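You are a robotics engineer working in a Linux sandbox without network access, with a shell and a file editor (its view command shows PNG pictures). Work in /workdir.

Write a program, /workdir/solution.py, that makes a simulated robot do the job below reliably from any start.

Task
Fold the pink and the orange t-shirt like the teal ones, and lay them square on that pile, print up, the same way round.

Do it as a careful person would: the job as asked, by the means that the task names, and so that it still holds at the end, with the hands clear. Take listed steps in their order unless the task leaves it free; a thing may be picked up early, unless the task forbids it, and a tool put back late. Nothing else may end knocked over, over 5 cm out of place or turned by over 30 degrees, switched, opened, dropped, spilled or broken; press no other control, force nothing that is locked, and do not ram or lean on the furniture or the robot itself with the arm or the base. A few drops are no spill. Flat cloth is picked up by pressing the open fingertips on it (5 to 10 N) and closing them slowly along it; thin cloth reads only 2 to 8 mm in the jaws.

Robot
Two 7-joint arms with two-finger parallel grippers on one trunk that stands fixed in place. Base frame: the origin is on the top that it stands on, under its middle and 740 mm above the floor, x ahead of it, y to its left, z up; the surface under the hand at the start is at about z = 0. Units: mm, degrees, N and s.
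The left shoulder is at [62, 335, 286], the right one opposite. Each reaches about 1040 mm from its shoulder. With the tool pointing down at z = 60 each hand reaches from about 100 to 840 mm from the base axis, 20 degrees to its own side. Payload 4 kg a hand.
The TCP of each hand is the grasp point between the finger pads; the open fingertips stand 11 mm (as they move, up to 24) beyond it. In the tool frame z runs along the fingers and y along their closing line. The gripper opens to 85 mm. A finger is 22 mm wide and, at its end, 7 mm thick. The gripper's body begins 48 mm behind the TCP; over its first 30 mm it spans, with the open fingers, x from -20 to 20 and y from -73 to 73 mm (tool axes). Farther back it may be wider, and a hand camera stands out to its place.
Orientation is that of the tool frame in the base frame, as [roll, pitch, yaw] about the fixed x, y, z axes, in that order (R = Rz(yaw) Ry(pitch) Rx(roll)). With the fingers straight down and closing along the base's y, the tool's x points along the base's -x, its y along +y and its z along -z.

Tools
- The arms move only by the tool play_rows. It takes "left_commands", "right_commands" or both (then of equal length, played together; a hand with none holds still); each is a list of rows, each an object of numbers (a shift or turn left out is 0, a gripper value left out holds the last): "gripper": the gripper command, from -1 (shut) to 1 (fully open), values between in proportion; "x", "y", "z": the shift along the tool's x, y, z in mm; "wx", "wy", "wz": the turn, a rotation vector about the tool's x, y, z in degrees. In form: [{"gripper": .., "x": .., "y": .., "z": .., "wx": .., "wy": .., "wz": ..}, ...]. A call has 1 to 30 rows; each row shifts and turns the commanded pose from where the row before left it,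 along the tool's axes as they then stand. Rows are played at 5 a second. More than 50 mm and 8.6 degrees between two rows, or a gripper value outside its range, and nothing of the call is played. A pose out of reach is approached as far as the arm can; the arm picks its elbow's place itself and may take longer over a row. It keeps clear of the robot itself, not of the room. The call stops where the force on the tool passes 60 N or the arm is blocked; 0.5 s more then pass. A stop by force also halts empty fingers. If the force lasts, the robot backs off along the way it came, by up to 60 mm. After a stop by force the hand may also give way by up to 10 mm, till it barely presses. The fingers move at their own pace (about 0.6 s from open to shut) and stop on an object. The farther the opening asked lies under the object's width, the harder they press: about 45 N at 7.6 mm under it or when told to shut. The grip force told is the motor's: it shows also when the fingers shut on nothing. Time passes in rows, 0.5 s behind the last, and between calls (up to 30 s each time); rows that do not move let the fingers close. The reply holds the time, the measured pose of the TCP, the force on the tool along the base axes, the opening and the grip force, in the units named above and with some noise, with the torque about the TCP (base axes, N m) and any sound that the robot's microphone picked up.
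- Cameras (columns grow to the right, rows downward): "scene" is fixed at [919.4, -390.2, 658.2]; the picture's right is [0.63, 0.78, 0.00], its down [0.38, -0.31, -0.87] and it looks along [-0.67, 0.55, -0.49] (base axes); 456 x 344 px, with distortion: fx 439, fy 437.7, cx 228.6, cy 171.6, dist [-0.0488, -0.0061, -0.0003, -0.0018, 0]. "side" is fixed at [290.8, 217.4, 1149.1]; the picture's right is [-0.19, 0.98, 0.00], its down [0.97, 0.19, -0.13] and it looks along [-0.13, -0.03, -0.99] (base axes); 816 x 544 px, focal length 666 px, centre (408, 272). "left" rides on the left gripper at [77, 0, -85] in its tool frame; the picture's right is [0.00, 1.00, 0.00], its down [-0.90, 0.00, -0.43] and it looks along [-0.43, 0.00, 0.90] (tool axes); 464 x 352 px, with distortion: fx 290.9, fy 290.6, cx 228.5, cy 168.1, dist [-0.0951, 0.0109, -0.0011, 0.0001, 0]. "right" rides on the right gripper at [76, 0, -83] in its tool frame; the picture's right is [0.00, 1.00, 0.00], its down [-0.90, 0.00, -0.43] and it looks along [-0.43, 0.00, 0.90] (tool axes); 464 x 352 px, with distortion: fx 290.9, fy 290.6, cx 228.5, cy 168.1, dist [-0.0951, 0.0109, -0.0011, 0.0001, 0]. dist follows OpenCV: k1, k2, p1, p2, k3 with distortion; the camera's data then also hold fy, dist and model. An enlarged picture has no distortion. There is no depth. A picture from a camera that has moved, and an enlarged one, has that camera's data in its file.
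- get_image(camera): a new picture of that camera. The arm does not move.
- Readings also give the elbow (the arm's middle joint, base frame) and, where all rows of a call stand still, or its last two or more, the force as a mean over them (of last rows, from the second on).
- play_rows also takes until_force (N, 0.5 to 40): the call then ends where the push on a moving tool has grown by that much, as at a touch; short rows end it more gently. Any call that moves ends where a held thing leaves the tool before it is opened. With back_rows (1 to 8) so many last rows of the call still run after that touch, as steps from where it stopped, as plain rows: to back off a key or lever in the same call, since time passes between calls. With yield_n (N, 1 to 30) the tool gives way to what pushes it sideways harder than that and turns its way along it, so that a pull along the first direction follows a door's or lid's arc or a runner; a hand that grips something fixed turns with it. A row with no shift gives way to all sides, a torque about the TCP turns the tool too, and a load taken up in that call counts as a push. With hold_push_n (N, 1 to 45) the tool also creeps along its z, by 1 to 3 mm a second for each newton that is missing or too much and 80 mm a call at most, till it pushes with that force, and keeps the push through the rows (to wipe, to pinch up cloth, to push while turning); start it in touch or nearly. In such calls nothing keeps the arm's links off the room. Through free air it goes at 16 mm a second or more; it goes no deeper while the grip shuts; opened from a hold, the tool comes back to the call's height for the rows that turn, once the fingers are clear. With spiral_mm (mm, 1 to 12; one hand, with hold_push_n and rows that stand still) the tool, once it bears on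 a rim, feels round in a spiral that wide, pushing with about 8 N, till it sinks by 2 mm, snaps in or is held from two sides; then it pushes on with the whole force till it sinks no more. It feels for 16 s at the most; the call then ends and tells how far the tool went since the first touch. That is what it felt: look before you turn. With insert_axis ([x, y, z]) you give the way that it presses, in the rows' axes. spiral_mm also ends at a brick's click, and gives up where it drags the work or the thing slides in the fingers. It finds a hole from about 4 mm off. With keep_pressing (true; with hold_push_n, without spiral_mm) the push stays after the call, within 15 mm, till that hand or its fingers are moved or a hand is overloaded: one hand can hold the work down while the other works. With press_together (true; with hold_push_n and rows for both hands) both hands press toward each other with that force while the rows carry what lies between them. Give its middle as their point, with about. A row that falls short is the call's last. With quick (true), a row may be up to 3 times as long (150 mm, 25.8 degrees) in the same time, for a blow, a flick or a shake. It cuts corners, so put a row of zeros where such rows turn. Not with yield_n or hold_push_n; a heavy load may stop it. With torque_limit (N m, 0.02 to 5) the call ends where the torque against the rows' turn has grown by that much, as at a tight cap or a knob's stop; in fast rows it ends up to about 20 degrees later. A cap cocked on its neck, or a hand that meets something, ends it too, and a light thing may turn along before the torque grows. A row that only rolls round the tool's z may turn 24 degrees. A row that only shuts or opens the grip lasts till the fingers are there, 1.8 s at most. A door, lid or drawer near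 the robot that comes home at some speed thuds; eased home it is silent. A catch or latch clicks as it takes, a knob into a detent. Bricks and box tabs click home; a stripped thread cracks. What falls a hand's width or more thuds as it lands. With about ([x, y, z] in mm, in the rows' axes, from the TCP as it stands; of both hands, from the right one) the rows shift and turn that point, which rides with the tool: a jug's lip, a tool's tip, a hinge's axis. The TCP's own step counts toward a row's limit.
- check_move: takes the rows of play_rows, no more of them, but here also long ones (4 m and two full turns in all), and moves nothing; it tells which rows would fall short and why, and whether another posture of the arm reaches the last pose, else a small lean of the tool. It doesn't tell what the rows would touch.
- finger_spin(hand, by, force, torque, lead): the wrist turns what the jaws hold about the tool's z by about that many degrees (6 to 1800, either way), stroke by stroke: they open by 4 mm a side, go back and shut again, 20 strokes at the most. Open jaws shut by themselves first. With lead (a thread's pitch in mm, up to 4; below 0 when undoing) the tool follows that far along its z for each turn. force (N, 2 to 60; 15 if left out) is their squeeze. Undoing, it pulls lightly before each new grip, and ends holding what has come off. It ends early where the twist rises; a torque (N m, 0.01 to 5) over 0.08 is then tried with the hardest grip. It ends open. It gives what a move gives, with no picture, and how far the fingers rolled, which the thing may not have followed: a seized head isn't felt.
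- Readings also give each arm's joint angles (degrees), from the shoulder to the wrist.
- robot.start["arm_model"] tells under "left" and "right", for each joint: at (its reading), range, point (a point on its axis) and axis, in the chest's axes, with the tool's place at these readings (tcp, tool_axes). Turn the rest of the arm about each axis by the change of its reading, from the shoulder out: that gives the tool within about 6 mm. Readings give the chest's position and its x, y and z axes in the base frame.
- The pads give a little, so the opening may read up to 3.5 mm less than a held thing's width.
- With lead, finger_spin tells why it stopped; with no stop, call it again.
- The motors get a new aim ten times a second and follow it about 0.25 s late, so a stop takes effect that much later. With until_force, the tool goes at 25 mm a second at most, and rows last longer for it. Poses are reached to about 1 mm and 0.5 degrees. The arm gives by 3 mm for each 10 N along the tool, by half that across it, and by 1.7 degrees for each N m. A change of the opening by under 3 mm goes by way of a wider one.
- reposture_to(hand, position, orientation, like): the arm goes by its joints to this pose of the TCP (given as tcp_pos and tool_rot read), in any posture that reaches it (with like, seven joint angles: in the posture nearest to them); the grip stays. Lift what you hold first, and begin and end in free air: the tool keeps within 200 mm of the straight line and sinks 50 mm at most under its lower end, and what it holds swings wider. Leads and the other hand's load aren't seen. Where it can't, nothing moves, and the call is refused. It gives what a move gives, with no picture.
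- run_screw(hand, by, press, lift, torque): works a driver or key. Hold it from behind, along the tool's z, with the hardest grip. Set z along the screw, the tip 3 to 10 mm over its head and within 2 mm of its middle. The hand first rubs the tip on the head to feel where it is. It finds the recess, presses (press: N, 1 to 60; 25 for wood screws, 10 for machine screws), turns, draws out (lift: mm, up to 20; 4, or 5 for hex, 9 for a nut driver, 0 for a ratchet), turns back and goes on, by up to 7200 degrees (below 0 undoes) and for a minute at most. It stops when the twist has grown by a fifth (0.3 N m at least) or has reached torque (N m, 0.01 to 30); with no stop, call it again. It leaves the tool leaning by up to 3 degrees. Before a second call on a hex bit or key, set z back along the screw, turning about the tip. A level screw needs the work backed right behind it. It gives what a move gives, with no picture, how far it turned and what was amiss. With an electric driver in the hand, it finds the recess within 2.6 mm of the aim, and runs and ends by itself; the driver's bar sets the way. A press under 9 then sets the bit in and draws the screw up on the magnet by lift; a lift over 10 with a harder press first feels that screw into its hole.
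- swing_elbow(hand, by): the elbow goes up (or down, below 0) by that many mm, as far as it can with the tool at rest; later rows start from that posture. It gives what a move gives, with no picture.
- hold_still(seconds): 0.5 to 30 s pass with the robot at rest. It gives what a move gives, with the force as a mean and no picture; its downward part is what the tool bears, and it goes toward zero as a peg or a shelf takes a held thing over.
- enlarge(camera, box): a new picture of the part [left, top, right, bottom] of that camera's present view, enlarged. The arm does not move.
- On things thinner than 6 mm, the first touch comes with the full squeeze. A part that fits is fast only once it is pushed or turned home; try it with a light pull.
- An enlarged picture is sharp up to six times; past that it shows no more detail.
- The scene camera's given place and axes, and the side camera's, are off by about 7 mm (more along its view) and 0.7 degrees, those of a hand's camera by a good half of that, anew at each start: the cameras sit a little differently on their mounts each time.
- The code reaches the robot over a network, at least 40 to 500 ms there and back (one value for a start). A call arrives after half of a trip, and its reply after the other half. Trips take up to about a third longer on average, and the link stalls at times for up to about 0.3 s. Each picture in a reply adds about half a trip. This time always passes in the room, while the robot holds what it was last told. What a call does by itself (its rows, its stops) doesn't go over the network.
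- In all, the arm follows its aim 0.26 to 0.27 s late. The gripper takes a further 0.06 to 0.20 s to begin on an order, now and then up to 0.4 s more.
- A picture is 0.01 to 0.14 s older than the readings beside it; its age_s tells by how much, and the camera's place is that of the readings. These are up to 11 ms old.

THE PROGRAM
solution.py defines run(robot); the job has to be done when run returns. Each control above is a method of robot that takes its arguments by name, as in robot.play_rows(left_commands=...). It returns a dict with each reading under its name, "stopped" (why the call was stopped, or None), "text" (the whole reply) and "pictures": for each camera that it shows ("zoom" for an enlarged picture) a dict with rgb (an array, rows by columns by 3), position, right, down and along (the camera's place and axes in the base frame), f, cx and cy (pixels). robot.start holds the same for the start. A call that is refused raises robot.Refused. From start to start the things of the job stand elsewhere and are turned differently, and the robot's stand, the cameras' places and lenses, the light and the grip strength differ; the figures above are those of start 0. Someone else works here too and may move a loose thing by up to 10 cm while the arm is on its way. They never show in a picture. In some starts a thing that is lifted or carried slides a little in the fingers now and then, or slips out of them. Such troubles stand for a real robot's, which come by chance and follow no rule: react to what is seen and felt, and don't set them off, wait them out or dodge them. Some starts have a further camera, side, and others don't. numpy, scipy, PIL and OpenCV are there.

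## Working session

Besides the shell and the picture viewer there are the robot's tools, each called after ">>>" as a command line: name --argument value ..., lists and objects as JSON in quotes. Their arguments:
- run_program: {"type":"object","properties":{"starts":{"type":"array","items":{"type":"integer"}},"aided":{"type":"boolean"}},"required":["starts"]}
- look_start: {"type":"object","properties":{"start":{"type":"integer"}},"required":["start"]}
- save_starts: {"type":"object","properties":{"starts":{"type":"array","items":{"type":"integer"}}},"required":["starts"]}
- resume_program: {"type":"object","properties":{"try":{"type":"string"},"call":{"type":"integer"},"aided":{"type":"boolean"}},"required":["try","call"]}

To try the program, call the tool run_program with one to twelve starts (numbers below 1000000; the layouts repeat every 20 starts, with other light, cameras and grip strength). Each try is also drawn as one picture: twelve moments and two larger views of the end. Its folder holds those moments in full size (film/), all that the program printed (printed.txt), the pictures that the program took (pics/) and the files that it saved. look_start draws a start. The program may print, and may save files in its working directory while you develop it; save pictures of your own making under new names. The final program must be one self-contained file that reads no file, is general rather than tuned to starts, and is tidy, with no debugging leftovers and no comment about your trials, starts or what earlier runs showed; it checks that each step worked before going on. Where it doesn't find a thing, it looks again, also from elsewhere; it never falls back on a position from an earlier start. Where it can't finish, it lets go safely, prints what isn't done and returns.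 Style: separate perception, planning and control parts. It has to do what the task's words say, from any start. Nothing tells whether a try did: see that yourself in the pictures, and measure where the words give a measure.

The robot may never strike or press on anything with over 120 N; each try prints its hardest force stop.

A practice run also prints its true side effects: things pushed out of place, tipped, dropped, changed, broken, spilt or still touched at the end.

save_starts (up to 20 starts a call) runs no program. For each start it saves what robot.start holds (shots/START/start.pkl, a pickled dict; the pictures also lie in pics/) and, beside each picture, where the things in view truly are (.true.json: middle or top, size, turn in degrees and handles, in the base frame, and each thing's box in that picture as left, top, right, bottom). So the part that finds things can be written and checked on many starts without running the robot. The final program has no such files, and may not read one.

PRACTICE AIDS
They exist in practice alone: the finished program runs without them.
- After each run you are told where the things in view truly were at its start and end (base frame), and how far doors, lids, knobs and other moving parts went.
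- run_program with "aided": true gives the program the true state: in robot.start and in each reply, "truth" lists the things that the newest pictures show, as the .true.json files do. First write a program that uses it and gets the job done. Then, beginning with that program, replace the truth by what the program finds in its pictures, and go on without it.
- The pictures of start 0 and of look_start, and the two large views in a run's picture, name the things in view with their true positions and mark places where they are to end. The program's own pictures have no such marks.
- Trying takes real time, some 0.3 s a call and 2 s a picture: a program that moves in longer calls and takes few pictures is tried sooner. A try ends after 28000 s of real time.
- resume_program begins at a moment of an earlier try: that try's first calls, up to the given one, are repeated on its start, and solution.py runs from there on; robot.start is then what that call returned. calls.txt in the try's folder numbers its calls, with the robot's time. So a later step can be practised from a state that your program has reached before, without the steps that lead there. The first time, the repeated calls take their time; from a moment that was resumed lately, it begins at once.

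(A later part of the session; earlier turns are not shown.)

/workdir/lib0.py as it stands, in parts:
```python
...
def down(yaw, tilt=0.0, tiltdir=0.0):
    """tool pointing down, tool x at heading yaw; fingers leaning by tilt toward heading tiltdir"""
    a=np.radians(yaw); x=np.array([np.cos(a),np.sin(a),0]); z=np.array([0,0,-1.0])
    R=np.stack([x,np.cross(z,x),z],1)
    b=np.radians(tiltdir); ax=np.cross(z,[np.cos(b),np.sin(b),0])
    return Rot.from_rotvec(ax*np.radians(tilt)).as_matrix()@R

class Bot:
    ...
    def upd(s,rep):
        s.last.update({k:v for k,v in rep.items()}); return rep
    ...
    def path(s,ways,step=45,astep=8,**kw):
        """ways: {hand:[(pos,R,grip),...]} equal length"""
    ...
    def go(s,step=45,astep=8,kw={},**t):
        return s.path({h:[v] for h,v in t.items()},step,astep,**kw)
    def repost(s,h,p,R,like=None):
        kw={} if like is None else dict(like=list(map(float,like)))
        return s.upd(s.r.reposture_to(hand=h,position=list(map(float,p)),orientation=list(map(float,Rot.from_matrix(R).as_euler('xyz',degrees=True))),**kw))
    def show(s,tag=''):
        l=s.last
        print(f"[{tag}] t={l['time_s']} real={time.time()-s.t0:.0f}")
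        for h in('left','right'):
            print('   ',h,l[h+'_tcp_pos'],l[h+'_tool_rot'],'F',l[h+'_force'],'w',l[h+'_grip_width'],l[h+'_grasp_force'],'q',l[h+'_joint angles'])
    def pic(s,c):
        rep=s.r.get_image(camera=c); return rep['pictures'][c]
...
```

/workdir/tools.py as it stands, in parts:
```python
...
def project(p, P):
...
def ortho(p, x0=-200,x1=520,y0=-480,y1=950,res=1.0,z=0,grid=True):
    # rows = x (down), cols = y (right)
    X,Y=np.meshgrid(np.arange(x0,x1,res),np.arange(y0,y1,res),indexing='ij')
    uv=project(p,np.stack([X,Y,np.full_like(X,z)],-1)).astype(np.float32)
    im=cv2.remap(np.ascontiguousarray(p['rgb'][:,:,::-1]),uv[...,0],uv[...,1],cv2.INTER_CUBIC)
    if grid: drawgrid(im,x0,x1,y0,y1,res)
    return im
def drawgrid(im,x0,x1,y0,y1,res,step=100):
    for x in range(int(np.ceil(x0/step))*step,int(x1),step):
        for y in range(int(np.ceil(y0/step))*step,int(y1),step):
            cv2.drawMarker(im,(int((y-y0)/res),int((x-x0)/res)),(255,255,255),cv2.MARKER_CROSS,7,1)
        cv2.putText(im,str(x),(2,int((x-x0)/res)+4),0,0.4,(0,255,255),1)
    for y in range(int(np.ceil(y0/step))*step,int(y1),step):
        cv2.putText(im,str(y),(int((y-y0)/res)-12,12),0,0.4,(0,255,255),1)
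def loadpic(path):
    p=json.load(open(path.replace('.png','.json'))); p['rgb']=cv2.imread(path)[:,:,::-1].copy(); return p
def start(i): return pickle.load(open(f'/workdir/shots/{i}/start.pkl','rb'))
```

View /workdir/v/m.png

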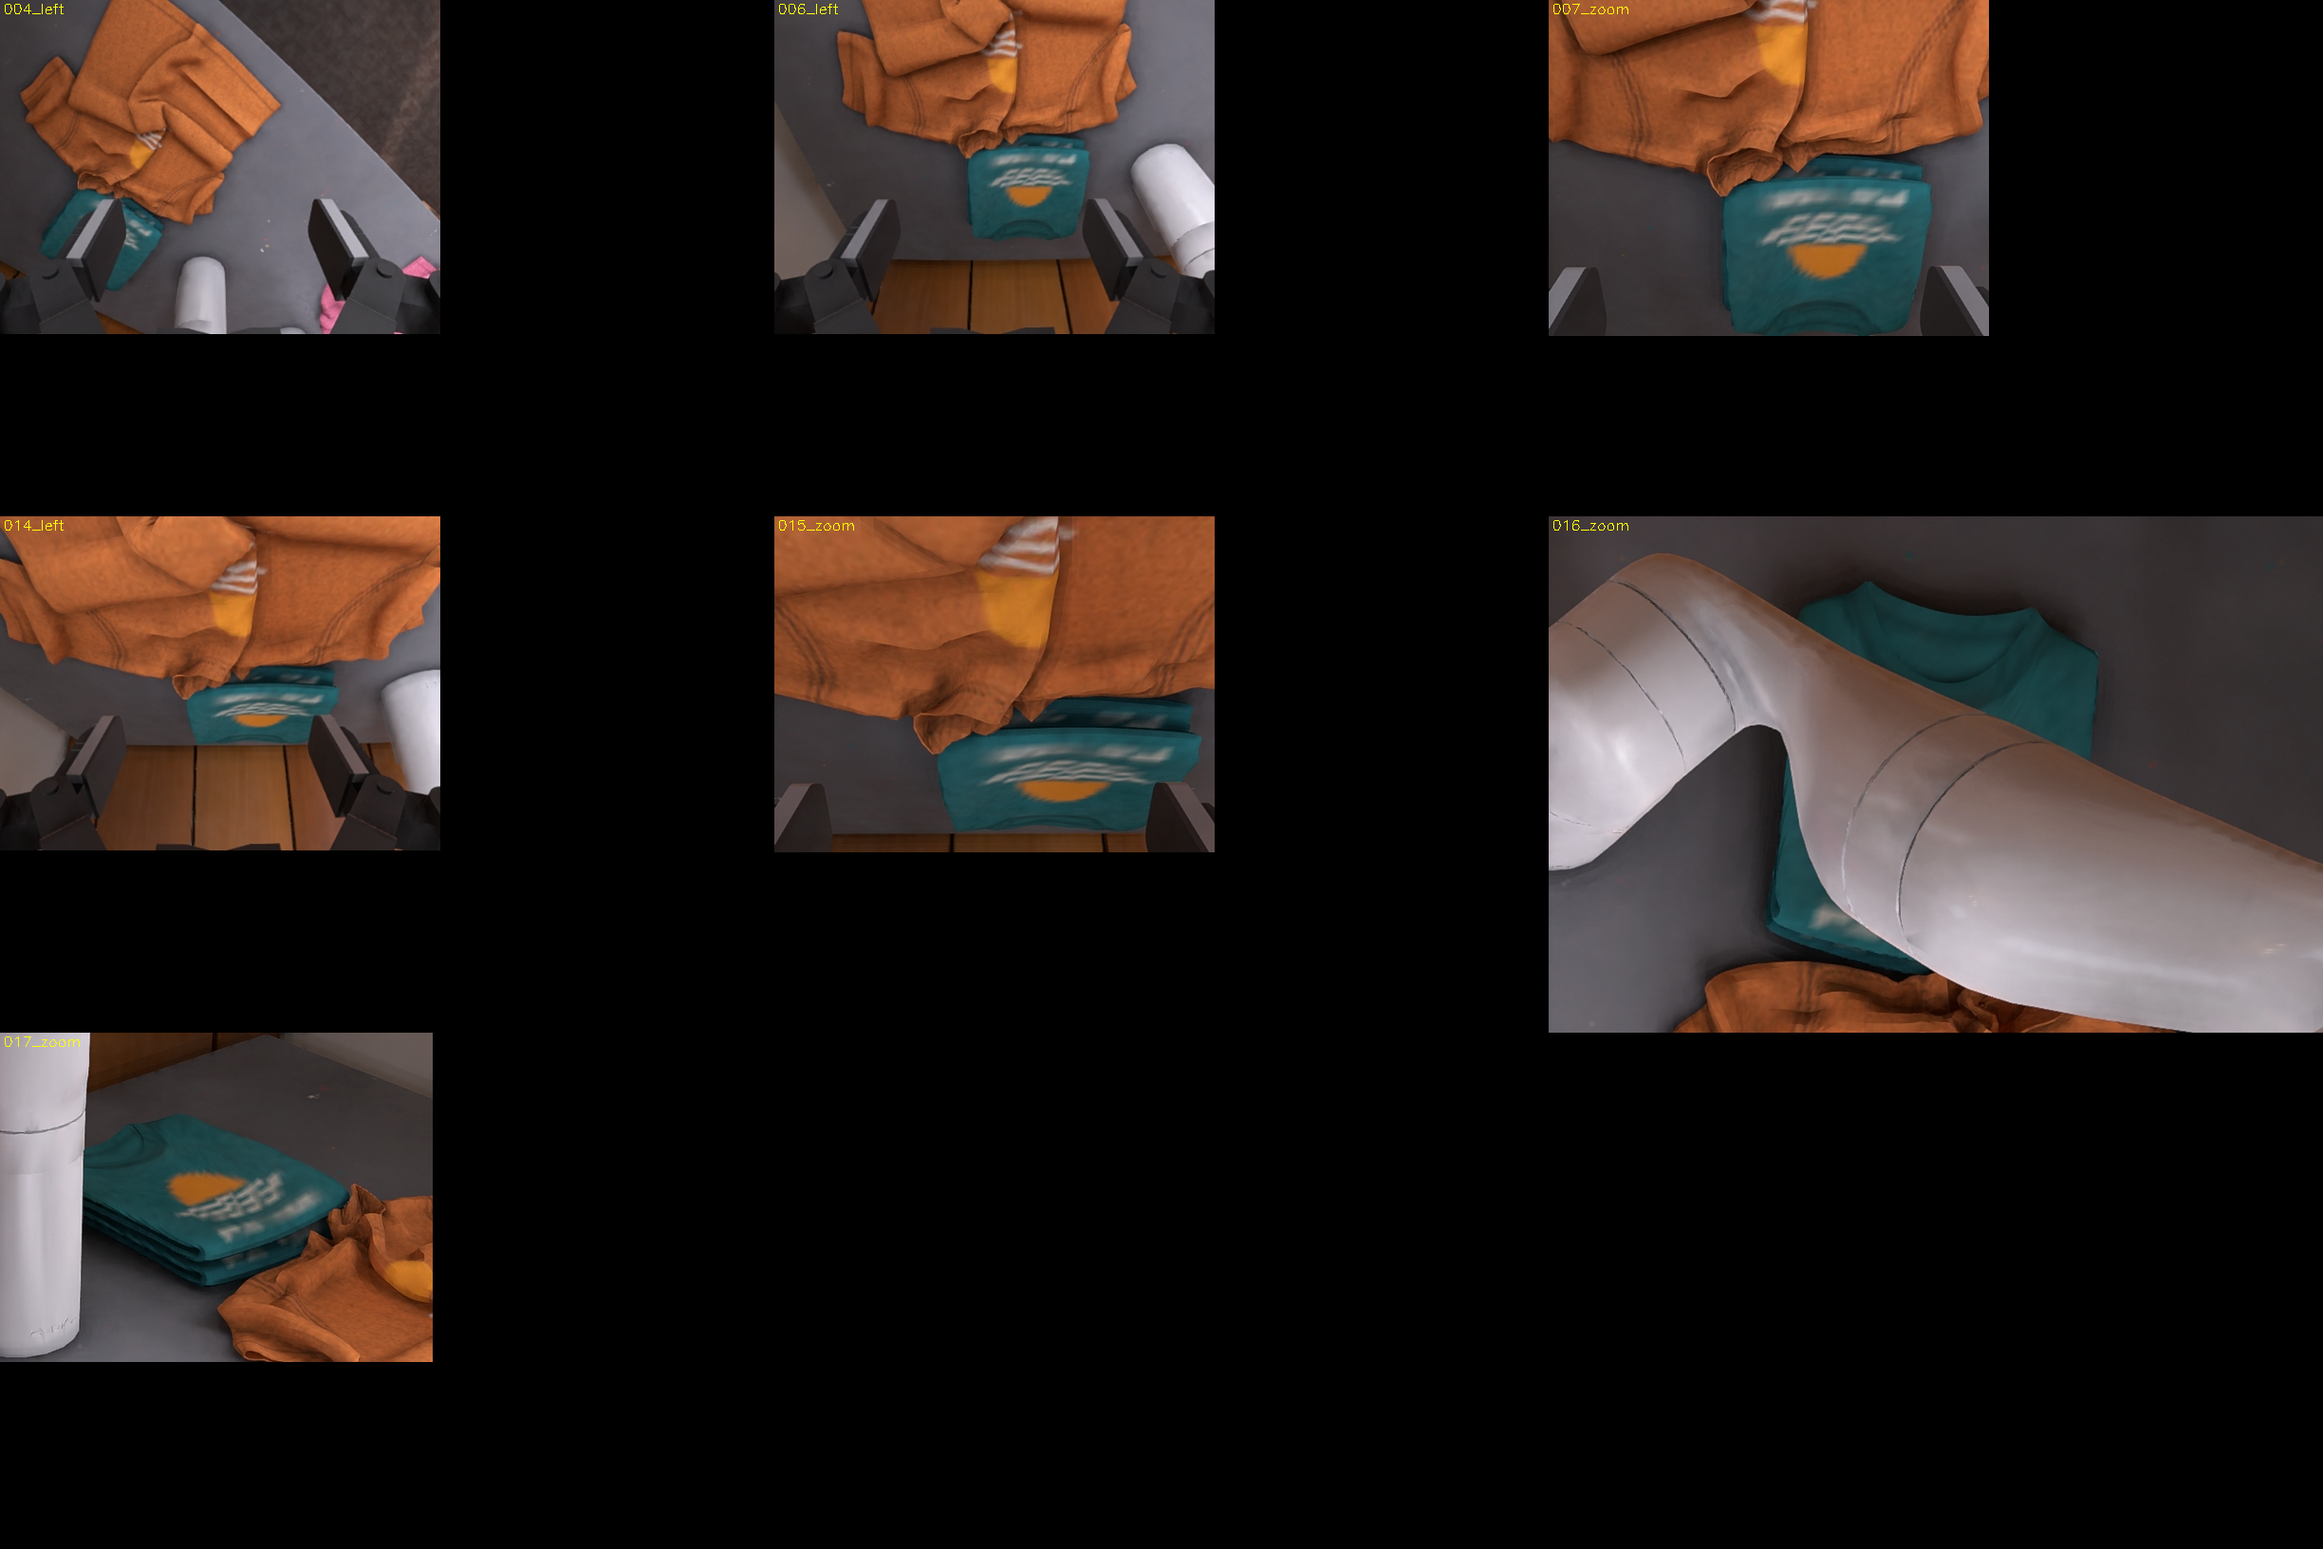

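View /workdir/runs/003_start0/film.png

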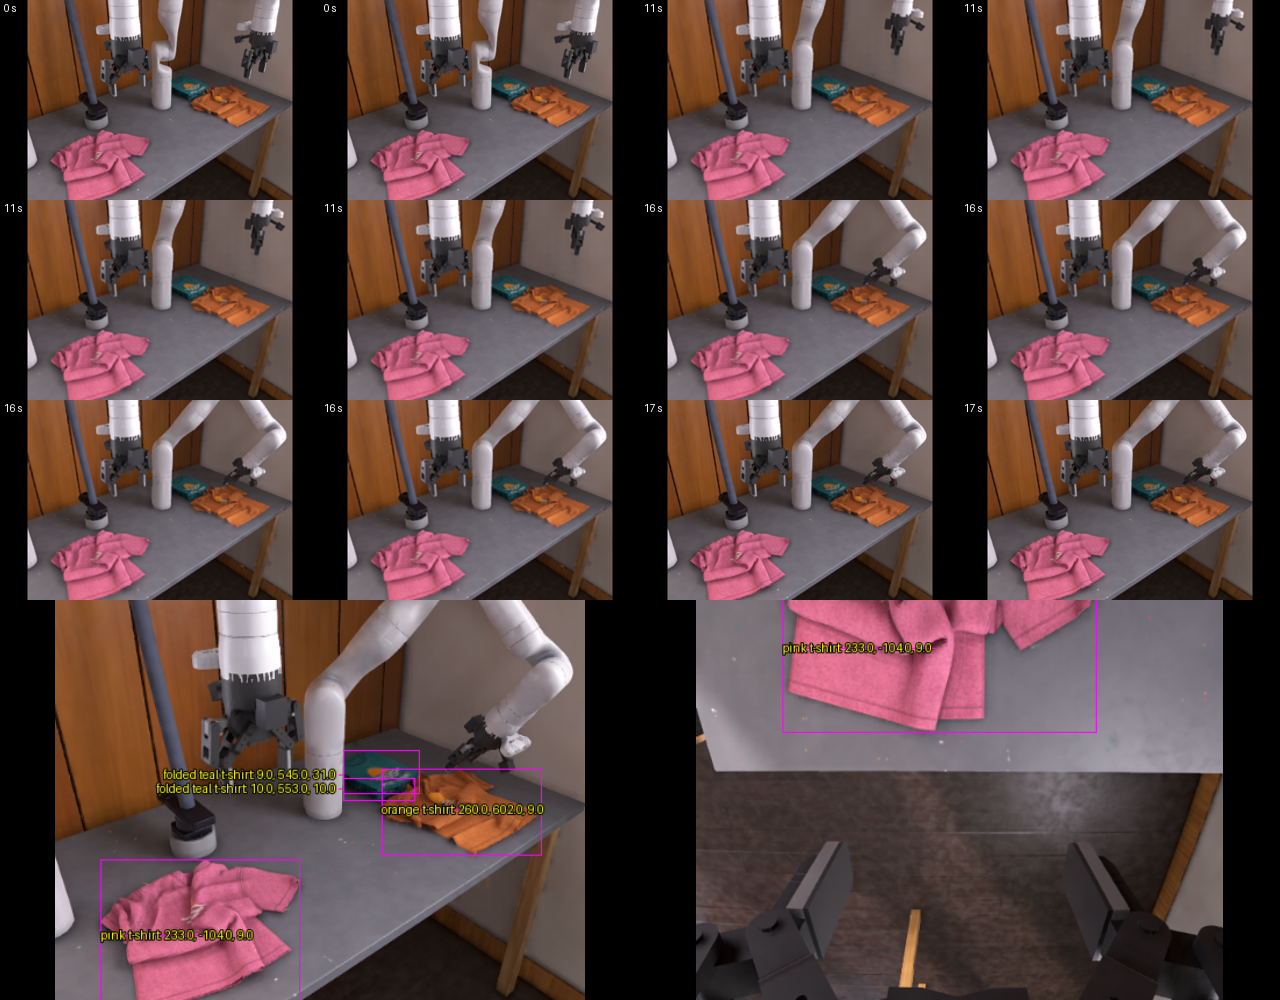

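```bash
cd /workdir; cat >> lib0.py <<'EOF'

def G(w): return float(np.clip(w/42.5-1,-1,1))
def pinch(b, hands, w0=50, n=8, push=7):
    rows=[dict(gripper=G(w0))]*3
    b.upd(b.r.play_rows(**{h+'_commands':rows for h in hands},hold_push_n=push)); b.show('pressed')
    rows=[dict(gripper=G(w0*(1-k/n))) for k in range(1,n+1)]+[dict(gripper=-1)]*2
    rep=b.upd(b.r.play_rows(**{h+'_commands':rows for h in hands},hold_push_n=push)); b.show('pinched'); print(rep['stopped'])
def brief(b,tag=''):
    l=b.last
    print(f"[{tag}] t={l['time_s']} real={time.time()-b.t0:.0f}",*[f"| {h[0]} {l[h+'_tcp_pos']} F{l[h+'_force']} w{l[h+'_grip_width']}" for h in('left','right')])
Bot.full=Bot.show; Bot.show=brief
EOF
cat > e.py <<'EOF'
def run(robot):
    b=Bot(robot)
    b.repost('right',[380,-260,200],down(-90)); b.full()
    b.repost('left',[400,50,200],down(-90)); b.full()
    L=np.array([375,-35,0]);R=np.array([340,-258,0]); up=np.array([0,0,1.])
    b.go(left=(L+60*up,down(-90),G(50)),right=(R+60*up,down(-90),G(50)))
    b.go(left=(L+28*up,),right=(R+28*up,),step=15); b.show('above')
    b.pic('left');b.pic('right')
    pinch(b,['left','right'])
    b.pic('left');b.pic('right')
    b.go(left=(L+100*up,),right=(R+100*up,),step=20); b.show('lift')
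    b.pic('scene')
    b.go(left=([330,130,330],),right=([330,-130,330],),step=30); b.show('lift')
    b.go(left=([400,150,520],),right=([400,-150,520],),step=30); b.full('lift')
    b.pic('scene');b.pic('side')
    b.go(left=([540,155,520],),right=([540,-155,520],),step=30); b.show('out')
    b.go(left=([540,155,60],),right=([540,-155,60],),step=40); b.show('down')
    b.pic('scene')
    b.go(left=([130,155,40],),right=([130,-155,40],),step=30); b.full('drag')
    b.pic('scene');b.pic('side')
EOF
cat lib0.py e.py > solution.py
```

```text
(no output)
```

>>> run_program --starts '[0]'

```text
start 0: the program ran to its end; ended at 55 s after 22 calls; force stops 0; side effects: shirt pink is still touched; picture: runs/004_start0/film.png
truly, at the start (base frame, mm): pink t-shirt middle [233.0, -104.0, 9.0]; orange t-shirt middle [260.0, 602.0, 9.0]
truly, at the end (base frame, mm): pink t-shirt middle [383.0, -1.0, -10.0]; orange t-shirt middle [260.0, 602.0, 9.0]; folded teal t-shirt middle [9.0, 545.0, 31.0], turned 91.0 degrees; folded teal t-shirt middle [10.0, 553.0, 10.0], turned 89.0 degrees
[] t=9.6 real=8
    left [493.2, 387.2, 311.0] [180.0, 0.0, -180.0] F [0.7, 0.5, -0.1] w 85.2 0.1 q [27.4, 22.4, 51.8, 85.4, -17.6, 80.7, -154.8]
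    right [380.1, -260.0, 200.3] [-179.8, 0.1, -90.1] F [0.7, 0.7, -0.3] w 85.2 0.1 q [-113.8, -54.3, -73.2, 115.3, -51.3, 87.9, -36.4]
[] t=19.7 real=17
    left [399.9, 49.7, 200.0] [-179.9, 0.2, -90.0] F [0.4, -0.3, 0.1] w 85.2 0.1 q [10.0, 31.1, -44.9, 95.7, 24.3, 63.5, 28.1]
    right [380.1, -259.9, 200.4] [-179.8, 0.1, -90.1] F [0.1, 0.5, -0.5] w 85.2 0.2 q [-113.7, -54.3, -73.2, 115.3, -51.3, 87.9, -36.4]
[above] t=23.4 real=24 | l [374.4, -36.3, 27.1] F[-0.1, -0.1, -0.1] w50.6 | r [340.8, -260.5, 27.4] F[-0.2, -0.3, -0.5] w50.5
[pressed] t=25.4 real=41 | l [374.7, -36.0, 22.4] F[-0.5, 1.6, 7.4] w50.9 | r [341.2, -260.3, 22.6] F[0.2, 0.9, 3.5] w50.5
[pinched] t=34.0 real=135 | l [373.9, -37.0, 26.0] F[-1.7, 1.0, 8.9] w3.5 | r [340.4, -259.9, 26.1] F[-2.3, -0.5, 6.7] w7.0
None
[lift] t=36.4 real=167 | l [374.4, -34.4, 96.6] F[-0.6, 0.0, 0.7] w3.5 | r [339.3, -257.2, 98.2] F[0.2, -0.5, -0.7] w4.0
[lift] t=40.3 real=212 | l [329.7, 129.1, 331.5] F[0.4, -0.3, 0.1] w3.2 | r [330.0, -130.3, 327.8] F[-0.2, -0.5, -0.2] w4.0
[lift] t=43.3 real=240
    left [400.3, 151.2, 519.4] [179.8, -0.3, -89.8] F [-0.3, -0.8, -0.1] w 3.2 45.4 q [0.6, 18.5, -47.3, 49.8, 14.7, 116.6, 50.1]
    right [399.9, -151.1, 521.3] [-180.0, 0.2, -89.9] F [-0.2, 0.9, -0.4] w 4.0 45.3 q [-131.3, -16.6, -138.2, 49.6, -12.6, 117.3, -103.8]
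[out] t=46.4 real=268 | l [446.0, 152.1, 517.8] F[0.4, -0.3, 0.8] w3.2 | r [436.8, -152.0, 519.3] F[0.5, 0.5, 0.2] w4.0
[down] t=49.6 real=296 | l [540.9, 154.8, 58.2] F[0.8, -1.3, 1.0] w3.2 | r [541.1, -157.3, 60.7] F[0.1, 1.8, -0.4] w4.0
[drag] t=54.5 real=352
    left [214.6, 155.9, 46.0] [-179.8, -0.3, -89.9] F [0.2, -0.2, -0.8] w 3.8 44.4 q [39.7, 26.1, -10.8, 145.1, 28.3, 10.0, 12.6]
    right [204.6, -153.3, 42.8] [179.8, 0.1, -90.0] F [0.2, 0.0, 0.7] w 4.0 44.9 q [-93.3, -37.0, -122.0, 144.8, -68.6, 33.4, -59.9]
```

```bash
cd /workdir; cat > mont.py <<'EOF'
import sys,cv2,numpy as np
def mont(ims,cols,out,scale=1.0,cell=(464,352)):
    w,h=int(cell[0]*scale),int(cell[1]*scale)
    rows=(len(ims)+cols-1)//cols
    M=np.zeros((rows*h,cols*w,3),np.uint8)
    for k,(name,i) in enumerate(ims):
        s=min(w/i.shape[1],h/i.shape[0]); i=cv2.resize(i,(int(i.shape[1]*s),int(i.shape[0]*s)),interpolation=cv2.INTER_AREA if s<1 else cv2.INTER_CUBIC)
        cv2.putText(i,name,(3,14),0,0.5,(0,255,255),1)
        M[k//cols*h:k//cols*h+i.shape[0],k%cols*w:k%cols*w+i.shape[1]]=i
    cv2.imwrite(out,M)
if __name__=='__main__':
    mont([(f.split('/')[-1][:-4],cv2.imread(f)) for f in sys.argv[3:]],int(sys.argv[1]),'/workdir/v/m.png',float(sys.argv[2]))
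EOF
python3 mont.py 4 0.9 $(ls runs/004_start0/pics/*.png | grep -v 000_)
```

```text
(no output)
```

View /workdir/v/m.png

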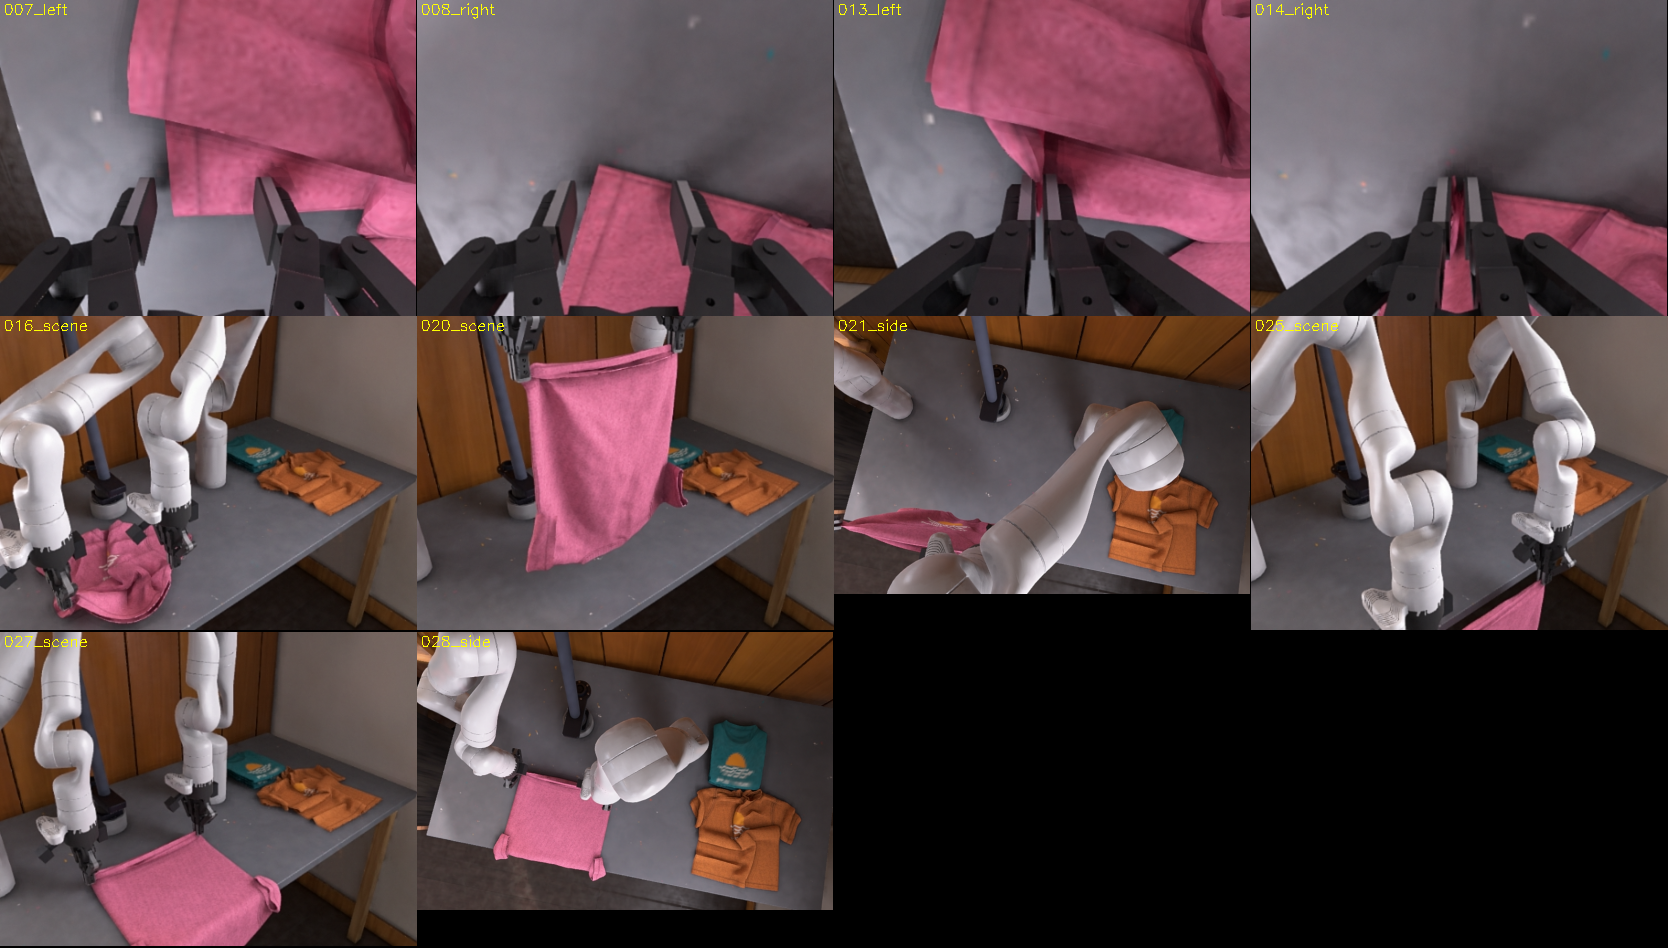

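```bash
cd /workdir; cat > kin.py <<'EOF'
import numpy as np
from scipy.spatial.transform import Rotation as Rot
from scipy.optimize import least_squares
from tools import start
from lib0 import down
S=start(0); CH=np.array(S['chest position'])
def fk(h,q):
    m=S['arm_model'][h]; R=np.eye(3); t=np.zeros(3); pts=[]
    for i in range(7):
        p=np.array(m['point'][i]); a=np.array(m['axis'][i]); a=a/np.linalg.norm(a)
        pts.append(R@p+t+CH)
        Q=Rot.from_rotvec(a*np.radians(q[i]-m['at'][i])).as_matrix()
        t=R@(p-Q@p)+t; R=R@Q
    return R@np.array(m['tcp'])+t+CH, R@np.array(m['tool_axes']).T, pts
def ik(h,p,R,q3=0):
    sg=-1 if h=='left' else 1
    w=np.array(p)-310*R[:,2]; b=np.array([60,330*-sg,286]); d=w-b
    head=np.degrees(np.arctan2(d[1],d[0])); yaw=np.degrees(np.arctan2(R[1,0],R[0,0]))
    q0=np.array([sg*head,25,0,110,0,45,sg*((yaw-head+180)%360-180)])
    def f(q):
        P,Q,pts=fk(h,q); e=pts[3]-b; n=np.cross(d,[0,0,1]); n/=np.linalg.norm(n)
        return np.r_[P-p,200*Rot.from_matrix(Q.T@R).as_rotvec(),0.02*(e@n)]
    rg=np.array(S['arm_model'][h]['range'])
    r=least_squares(f,np.clip(q0,rg[:,0]+1,rg[:,1]-1),bounds=(rg[:,0],rg[:,1]))
    return r.x,np.linalg.norm(r.fun[:6])
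def caps(h,q):
    P,R,p=fk(h,q)
    return [(p[0]*[1,1,0],p[1],47),(p[1],p[3],47),(p[3],p[4],45),(p[4],p[5],48),(p[5],P-100*R[:,2],43),
            (P-75*R[:,2]-50*R[:,1],P-75*R[:,2]+50*R[:,1],22),(P-75*R[:,2],P,18),(P-85*R[:,2]+77*R[:,0],P-160*R[:,2]+55*R[:,0],28)]
def segd(a,b,c,d):
    t=np.linspace(0,1,25)[:,None]; A=a+(b-a)*t; C=c+(d-c)*t
    return np.linalg.norm(A[:,None]-C[None],axis=2).min()
POLE=[(np.array([-5,-15,0.]),np.array([-5,-15,800.]),20),(np.array([-60,0,55.]),np.array([30,0,55.]),33)]
def clear(A,B): return min(segd(a,b,c,d)-r-s for a,b,r in A for c,d,s in B)
def chk(tag,**t):
    C={}; o=tag
    for h,(p,R) in t.items():
        q,e=ik(h,np.array(p,float),R); C[h]=caps(h,q)
        o+=f" | {h[0]} err{e:.0f} q{np.round(q).astype(int).tolist()} pole{clear(C[h],POLE):.0f} own{clear(C[h][:1],C[h][4:]):.0f}"
    if len(C)==2: o+=f" | gap {clear(C['left'],C['right']):.0f}"
    print(o)
EOF
python3 -c "
from kin import *
chk('hem',left=([400,-80,25],down(0)),right=([420,-340,25],down(0)))
chk('hang',left=([420,150,470],down(0)),right=([420,-150,470],down(0)))
chk('hang',left=([540,150,400],down(0)),right=([540,-150,400],down(0)))
for t in (20,30,35): chk('lay%d'%t,left=([100,150,30],down(0,t,180)),right=([100,-150,30],down(0,t,180)))
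chk('lay',left=([100,150,30],down(0,22,130)),right=([100,-150,30],down(0,22,-130)))
chk('side a',left=([400,230,25],down(0)),right=([100,150,25],down(0,15,180)))
chk('side a',left=([400,-60,35],down(0,30,90)),right=([100,25,35],down(0,30,120)))
chk('side b',right=([400,230,25],down(0)),left=([100,150,25],down(0,30,180)))
chk('side b',right=([400,-60,35],down(0,30,90)),left=([100,25,35],down(0,30,120)))
chk('L2 lay',left=([140,-190,30],down(-90)),right=([440,-190,30],down(-90)))
chk('L2 lay',left=([140,0,230],down(-90)),right=([440,0,230],down(-90)))
chk('L2 lay',left=([140,200,430],down(-90)),right=([440,200,430],down(-90)))
chk('pile',left=([120,550,70],down(90)))
chk('pile',left=([-100,550,270],down(90)))
chk('pile',left=([120,550,70],down(90,45,180)))
chk('pile',left=([120,500,70],down(90,45,180)))
"
python3 -c "
from tools import *
p=loadpic('runs/004_start0/pics/020_scene.png')
# rectify onto plane x=400
Y,Z=np.meshgrid(np.arange(-350,350,1.),np.arange(560,0,-1.))
uv=project(p,np.stack([np.full_like(Y,400),Y,Z],-1)).astype(np.float32)
im=cv2.remap(np.ascontiguousarray(p['rgb'][:,:,::-1]),uv[...,0],uv[...,1],cv2.INTER_CUBIC); drawgrid(im,-560,0,-350,350,1)
o=ortho(loadpic('runs/004_start0/pics/028_side.png'),0,560,-350,350)
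cv2.imwrite('v/m.png',np.hstack([im,o]))"
```

```text
hem | l err0 q[51, 49, 2, 88, -2, 43, -49] pole205 own426 | r err0 q[0, 36, 2, 123, -3, 21, 5] pole252 own270 | gap 117
hang | l err0 q[30, 14, 5, 61, -1, 106, -25] pole252 own377 | r err0 q[30, 14, 5, 61, -1, 106, -25] pole244 own377 | gap 156
hang | l err0 q[22, 29, 3, 51, -2, 100, -19] pole252 own460 | r err0 q[22, 29, 3, 51, -2, 100, -19] pole252 own460 | gap 156
lay20 | l err2 q[26, 40, -34, 145, 20, 13, -75] pole90 own80 | r err2 q[26, 40, -34, 145, 21, 14, -76] pole90 own80 | gap 153
lay30 | l err0 q[44, 39, 2, 141, -44, 31, 2] pole97 own83 | r err0 q[44, 39, 2, 141, -44, 31, 2] pole97 own83 | gap 156
lay35 | l err0 q[41, 42, 2, 138, -41, 36, 2] pole100 own86 | r err0 q[41, 42, 2, 138, -41, 36, 2] pole100 own86 | gap 156
lay | l err0 q[68, 36, 2, 136, -14, 31, -53] pole67 own96 | r err0 q[68, 36, 2, 136, -14, 31, -53] pole67 own96 | gap 26
side a | l err0 q[18, 35, 2, 124, -3, 21, -13] pole252 own264 | r err0 q[77, 47, 2, 96, -23, 43, -58] pole73 own365 | gap 75
side a | l err0 q[59, 64, 2, 59, 14, 83, -62] pole173 own444 | r err0 q[63, 38, 2, 144, -123, 32, 62] pole25 own161 | gap 40
side b | r err0 q[60, 63, 2, 54, -2, 63, -57] pole154 own544 | l err0 q[44, 40, 2, 141, -45, 30, 3] pole96 own83 | gap -13
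side b | r err0 q[20, 41, 2, 124, -81, 30, 58] pole252 own269 | l err0 q[76, 46, 2, 105, -10, 58, -67] pole25 own230 | gap 122
L2 lay | l err0 q[82, 48, 2, 89, -2, 43, 11] pole51 own436 | r err0 q[21, 38, 2, 114, -3, 28, -108] pole252 own290 | gap 28
L2 lay | l err0 q[81, 9, 5, 111, -1, 59, 15] pole54 own252 | r err0 q[42, 30, 3, 81, -1, 69, -130] pole215 own382 | gap 118
L2 lay | l err0 q[56, -22, -1, 100, 0, 101, 33] pole153 own145 | r err36 q[55, 52, 16, 3, -16, 117, -144] pole174 own524 | gap 139
pile | l err0 q[-73, 20, 3, 144, -4, 16, -11] pole252 own138
pile | l err0 q[-148, -2, -21, 115, -1, 66, 37] pole250 own187
pile | l err0 q[-37, 43, 2, 124, 31, 55, -79] pole252 own162
pile | l err0 q[-30, 42, 2, 130, 27, 52, -83] pole252 own114
```

View /workdir/v/m.png

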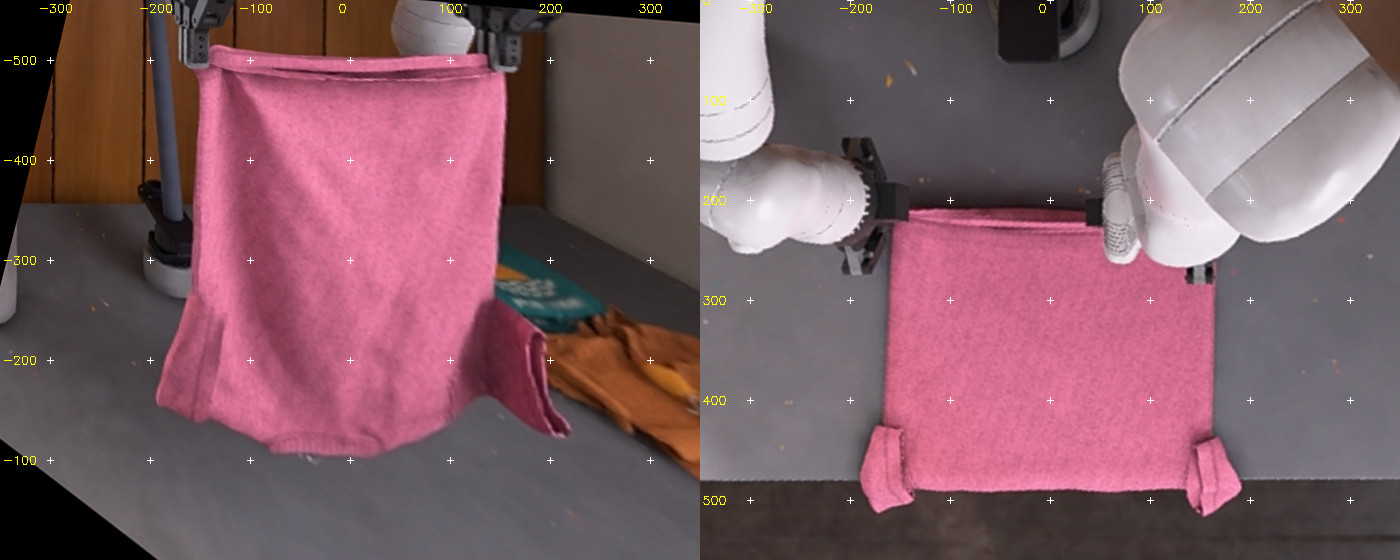

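```bash
cd /workdir; cat > lib1.py <<'EOF'
from lib0 import *
from tools import project, ortho, drawgrid
UP=np.array([0,0,1.]); BASE={'left':np.array([60,330,286.]),'right':np.array([60,-330,286.])}
def V(*a): return np.array(a,float)
def like(h,p,R):
    sg=-1 if h=='left' else 1
    d=np.array(p)-310*R[:,2]-BASE[h]; head=np.degrees(np.arctan2(d[1],d[0])); yaw=np.degrees(np.arctan2(R[1,0],R[0,0]))
    return [sg*head,20,0,90,0,70,sg*((yaw-head+180)%360-180)]
def setup(b):
    for h,y in(('right',-220),('left',260)):
        p=V(380,y,330);R=down(0); b.repost(h,p,R,like(h,p,R))
    b.full('setup')
def pinch2(b,hands,w0=45,push=7,n=8):
    b.upd(b.r.play_rows(**{h+'_commands':[dict(z=0.01)]*2 for h in hands},hold_push_n=push)); b.show('pressed')
    rows=[dict(gripper=G(w0*(1-k/n)),x=0.1*(-1)**k) for k in range(1,n+1)]+[dict(gripper=-1,x=0.1)]
    rep=b.upd(b.r.play_rows(**{h+'_commands':rows for h in hands},hold_push_n=push)); b.show('pinched')
def grab(b,w0=45,**t):
    b.go(**{h:(V(p[0],p[1],75),R,G(w0)) for h,(p,R) in t.items()})
    b.go(step=18,**{h:(V(p[0],p[1],25),R) for h,(p,R) in t.items()})
    pinch2(b,list(t),w0)
def masks(im):
    hsv=cv2.cvtColor(cv2.GaussianBlur(im,(0,0),1.2),cv2.COLOR_BGR2HSV).astype(int); H,S,Vv=hsv[...,0],hsv[...,1],hsv[...,2]
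    return dict(pink=(H>150)&(S>70)&(Vv>50),orange=(H>4)&(H<25)&(S>120)&(Vv>50))
def outline(pic,name):
    im=ortho(pic,0,560,-480,900,z=6,grid=False); m=masks(im)[name].astype(np.uint8)
    m=cv2.morphologyEx(m,cv2.MORPH_OPEN,np.ones((5,5),np.uint8))
    c=max(cv2.findContours(m,cv2.RETR_EXTERNAL,cv2.CHAIN_APPROX_NONE)[0],key=cv2.contourArea)[:,0].astype(float)
    return np.stack([c[:,1],c[:,0]-480],1)
def ext(c,ang):
    a=np.radians(ang); return c[np.argmax(c@[np.cos(a),np.sin(a)])]
def lookpose(x,y,z=480): return V(x,y,z),down(0,20,0)
def save(name,pic,**k): cv2.imwrite(name+'.png',ortho(pic,**{**dict(x0=-20,x1=580,y0=-400,y1=400,z=6),**k}))
EOF
cat > solution.py <<'EOF'
import sys; sys.path.insert(0,'/workdir')
from lib1 import *
def run(robot):
    print('begin',time.strftime('%X'))
    b=Bot(robot); x=robot.start['left_tcp_pos'][0]
    var={350:1,479:2,447:3}[int(x)]
    setup(b)
    if var in(1,2):
        b.go(right=lookpose(200,-200)); b.full('look'); p=b.pic('right'); save('a',p); c=outline(p,'pink')
    if var==1:
        L=ext(c,40)+[-12,-14]; R=ext(c,-45)+[-14,12]; print(L,R)
        b.go(right=([400,-300,200],down(-70)),left=([400,0,200],down(70)))
        grab(b,left=(L,down(80)),right=(R,down(-80)))
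        b.path(dict(left=[(V(*L,100),),([380,100,330],),([400,148,450],)],right=[(V(*R,100),),([380,-170,330],),([400,-148,450],)]),step=35); b.full('hang')
        b.pic('scene')
        b.path(dict(left=[([530,148,380],),([500,148,200],),([250,148,60],down(70,10,180)),([90,148,35],down(70,25,150))],right=[([530,-148,380],),([500,-148,200],),([250,-148,60],down(-70,10,180)),([90,-148,35],down(-70,25,-150))]),step=35); b.full('laid')
        b.pic('scene')
        b.path(dict(left=[(None,None,G(40))]*2+[([110,160,120],),([300,350,300],down(0))],right=[(None,None,G(40))]*2+[([110,-160,120],),([250,-100,350],down(0))]))
    if var==2:
        L=V(150,-80); L=ext(c,155)+[0,0]; print(L)
        L=c[np.argmin(np.linalg.norm(c-[125,-75],axis=1))]+[14,0]
        b.go(right=([300,-330,400],down(0)),left=([300,50,200],down(60)))
        grab(b,left=(L,down(70)))
        b.path(dict(left=[(V(*L,45)+[10,0,0],),([200,170,45],down(70,12,140))]),step=30); b.show('dragged')
        b.go(right=lookpose(200,-150)); p=b.pic('right'); save('b',p); c=outline(p,'pink')
        R=ext(c,-150)+[12,8]; print(R)
        b.go(right=([250,-150,200],down(-70,15,-90)))
        grab(b,right=(R,down(-85,15,-90)))
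        b.path(dict(left=[([200,150,120],),([250,135,330],down(70)),([200,135,450],down(70))],right=[(V(*R,120),),([250,-135,330],down(-70)),([200,-135,450],down(-70))]),step=35); b.full('hang')
        b.pic('scene')
        b.path(dict(left=[([110,135,450],),([130,135,400],),([480,135,60],),([490,135,30],)],right=[([110,-135,450],),([130,-135,400],),([480,-135,60],),([490,-135,30],)]),step=30); b.full('laid')
        b.pic('scene')
        b.path(dict(left=[(None,None,G(40))]*2+[([490,135,120],),([300,350,300],down(0))],right=[(None,None,G(40))]*2+[([490,-135,120],),([350,-100,350],down(0))]))
    if var==3:
        b.go(left=lookpose(250,580)); p=b.pic('left'); save('a',p,y0=200,y1=1000); c=outline(p,'orange')
        L=c[np.argmin(np.linalg.norm(c-[290,440],axis=1))]+[0,14]; print(L)
        b.go(left=([320,470,200],down(0)))
        grab(b,left=(L,down(0)))
        b.path(dict(left=[(V(*L,45)+[20,-20,0],),([320,60,45],)]),step=35); b.full('dragged')
        b.path(dict(left=[(None,None,G(40))]*2+[([320,60,120],),lookpose(250,230)]))
        p=b.pic('left'); save('c',p,y0=-200,y1=600)
    else:
        b.go(right=lookpose(220,0)); b.full('look'); p=b.pic('right'); save('c',p)
    print('end',time.strftime('%X'))
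EOF
```

```text
(no output)
```

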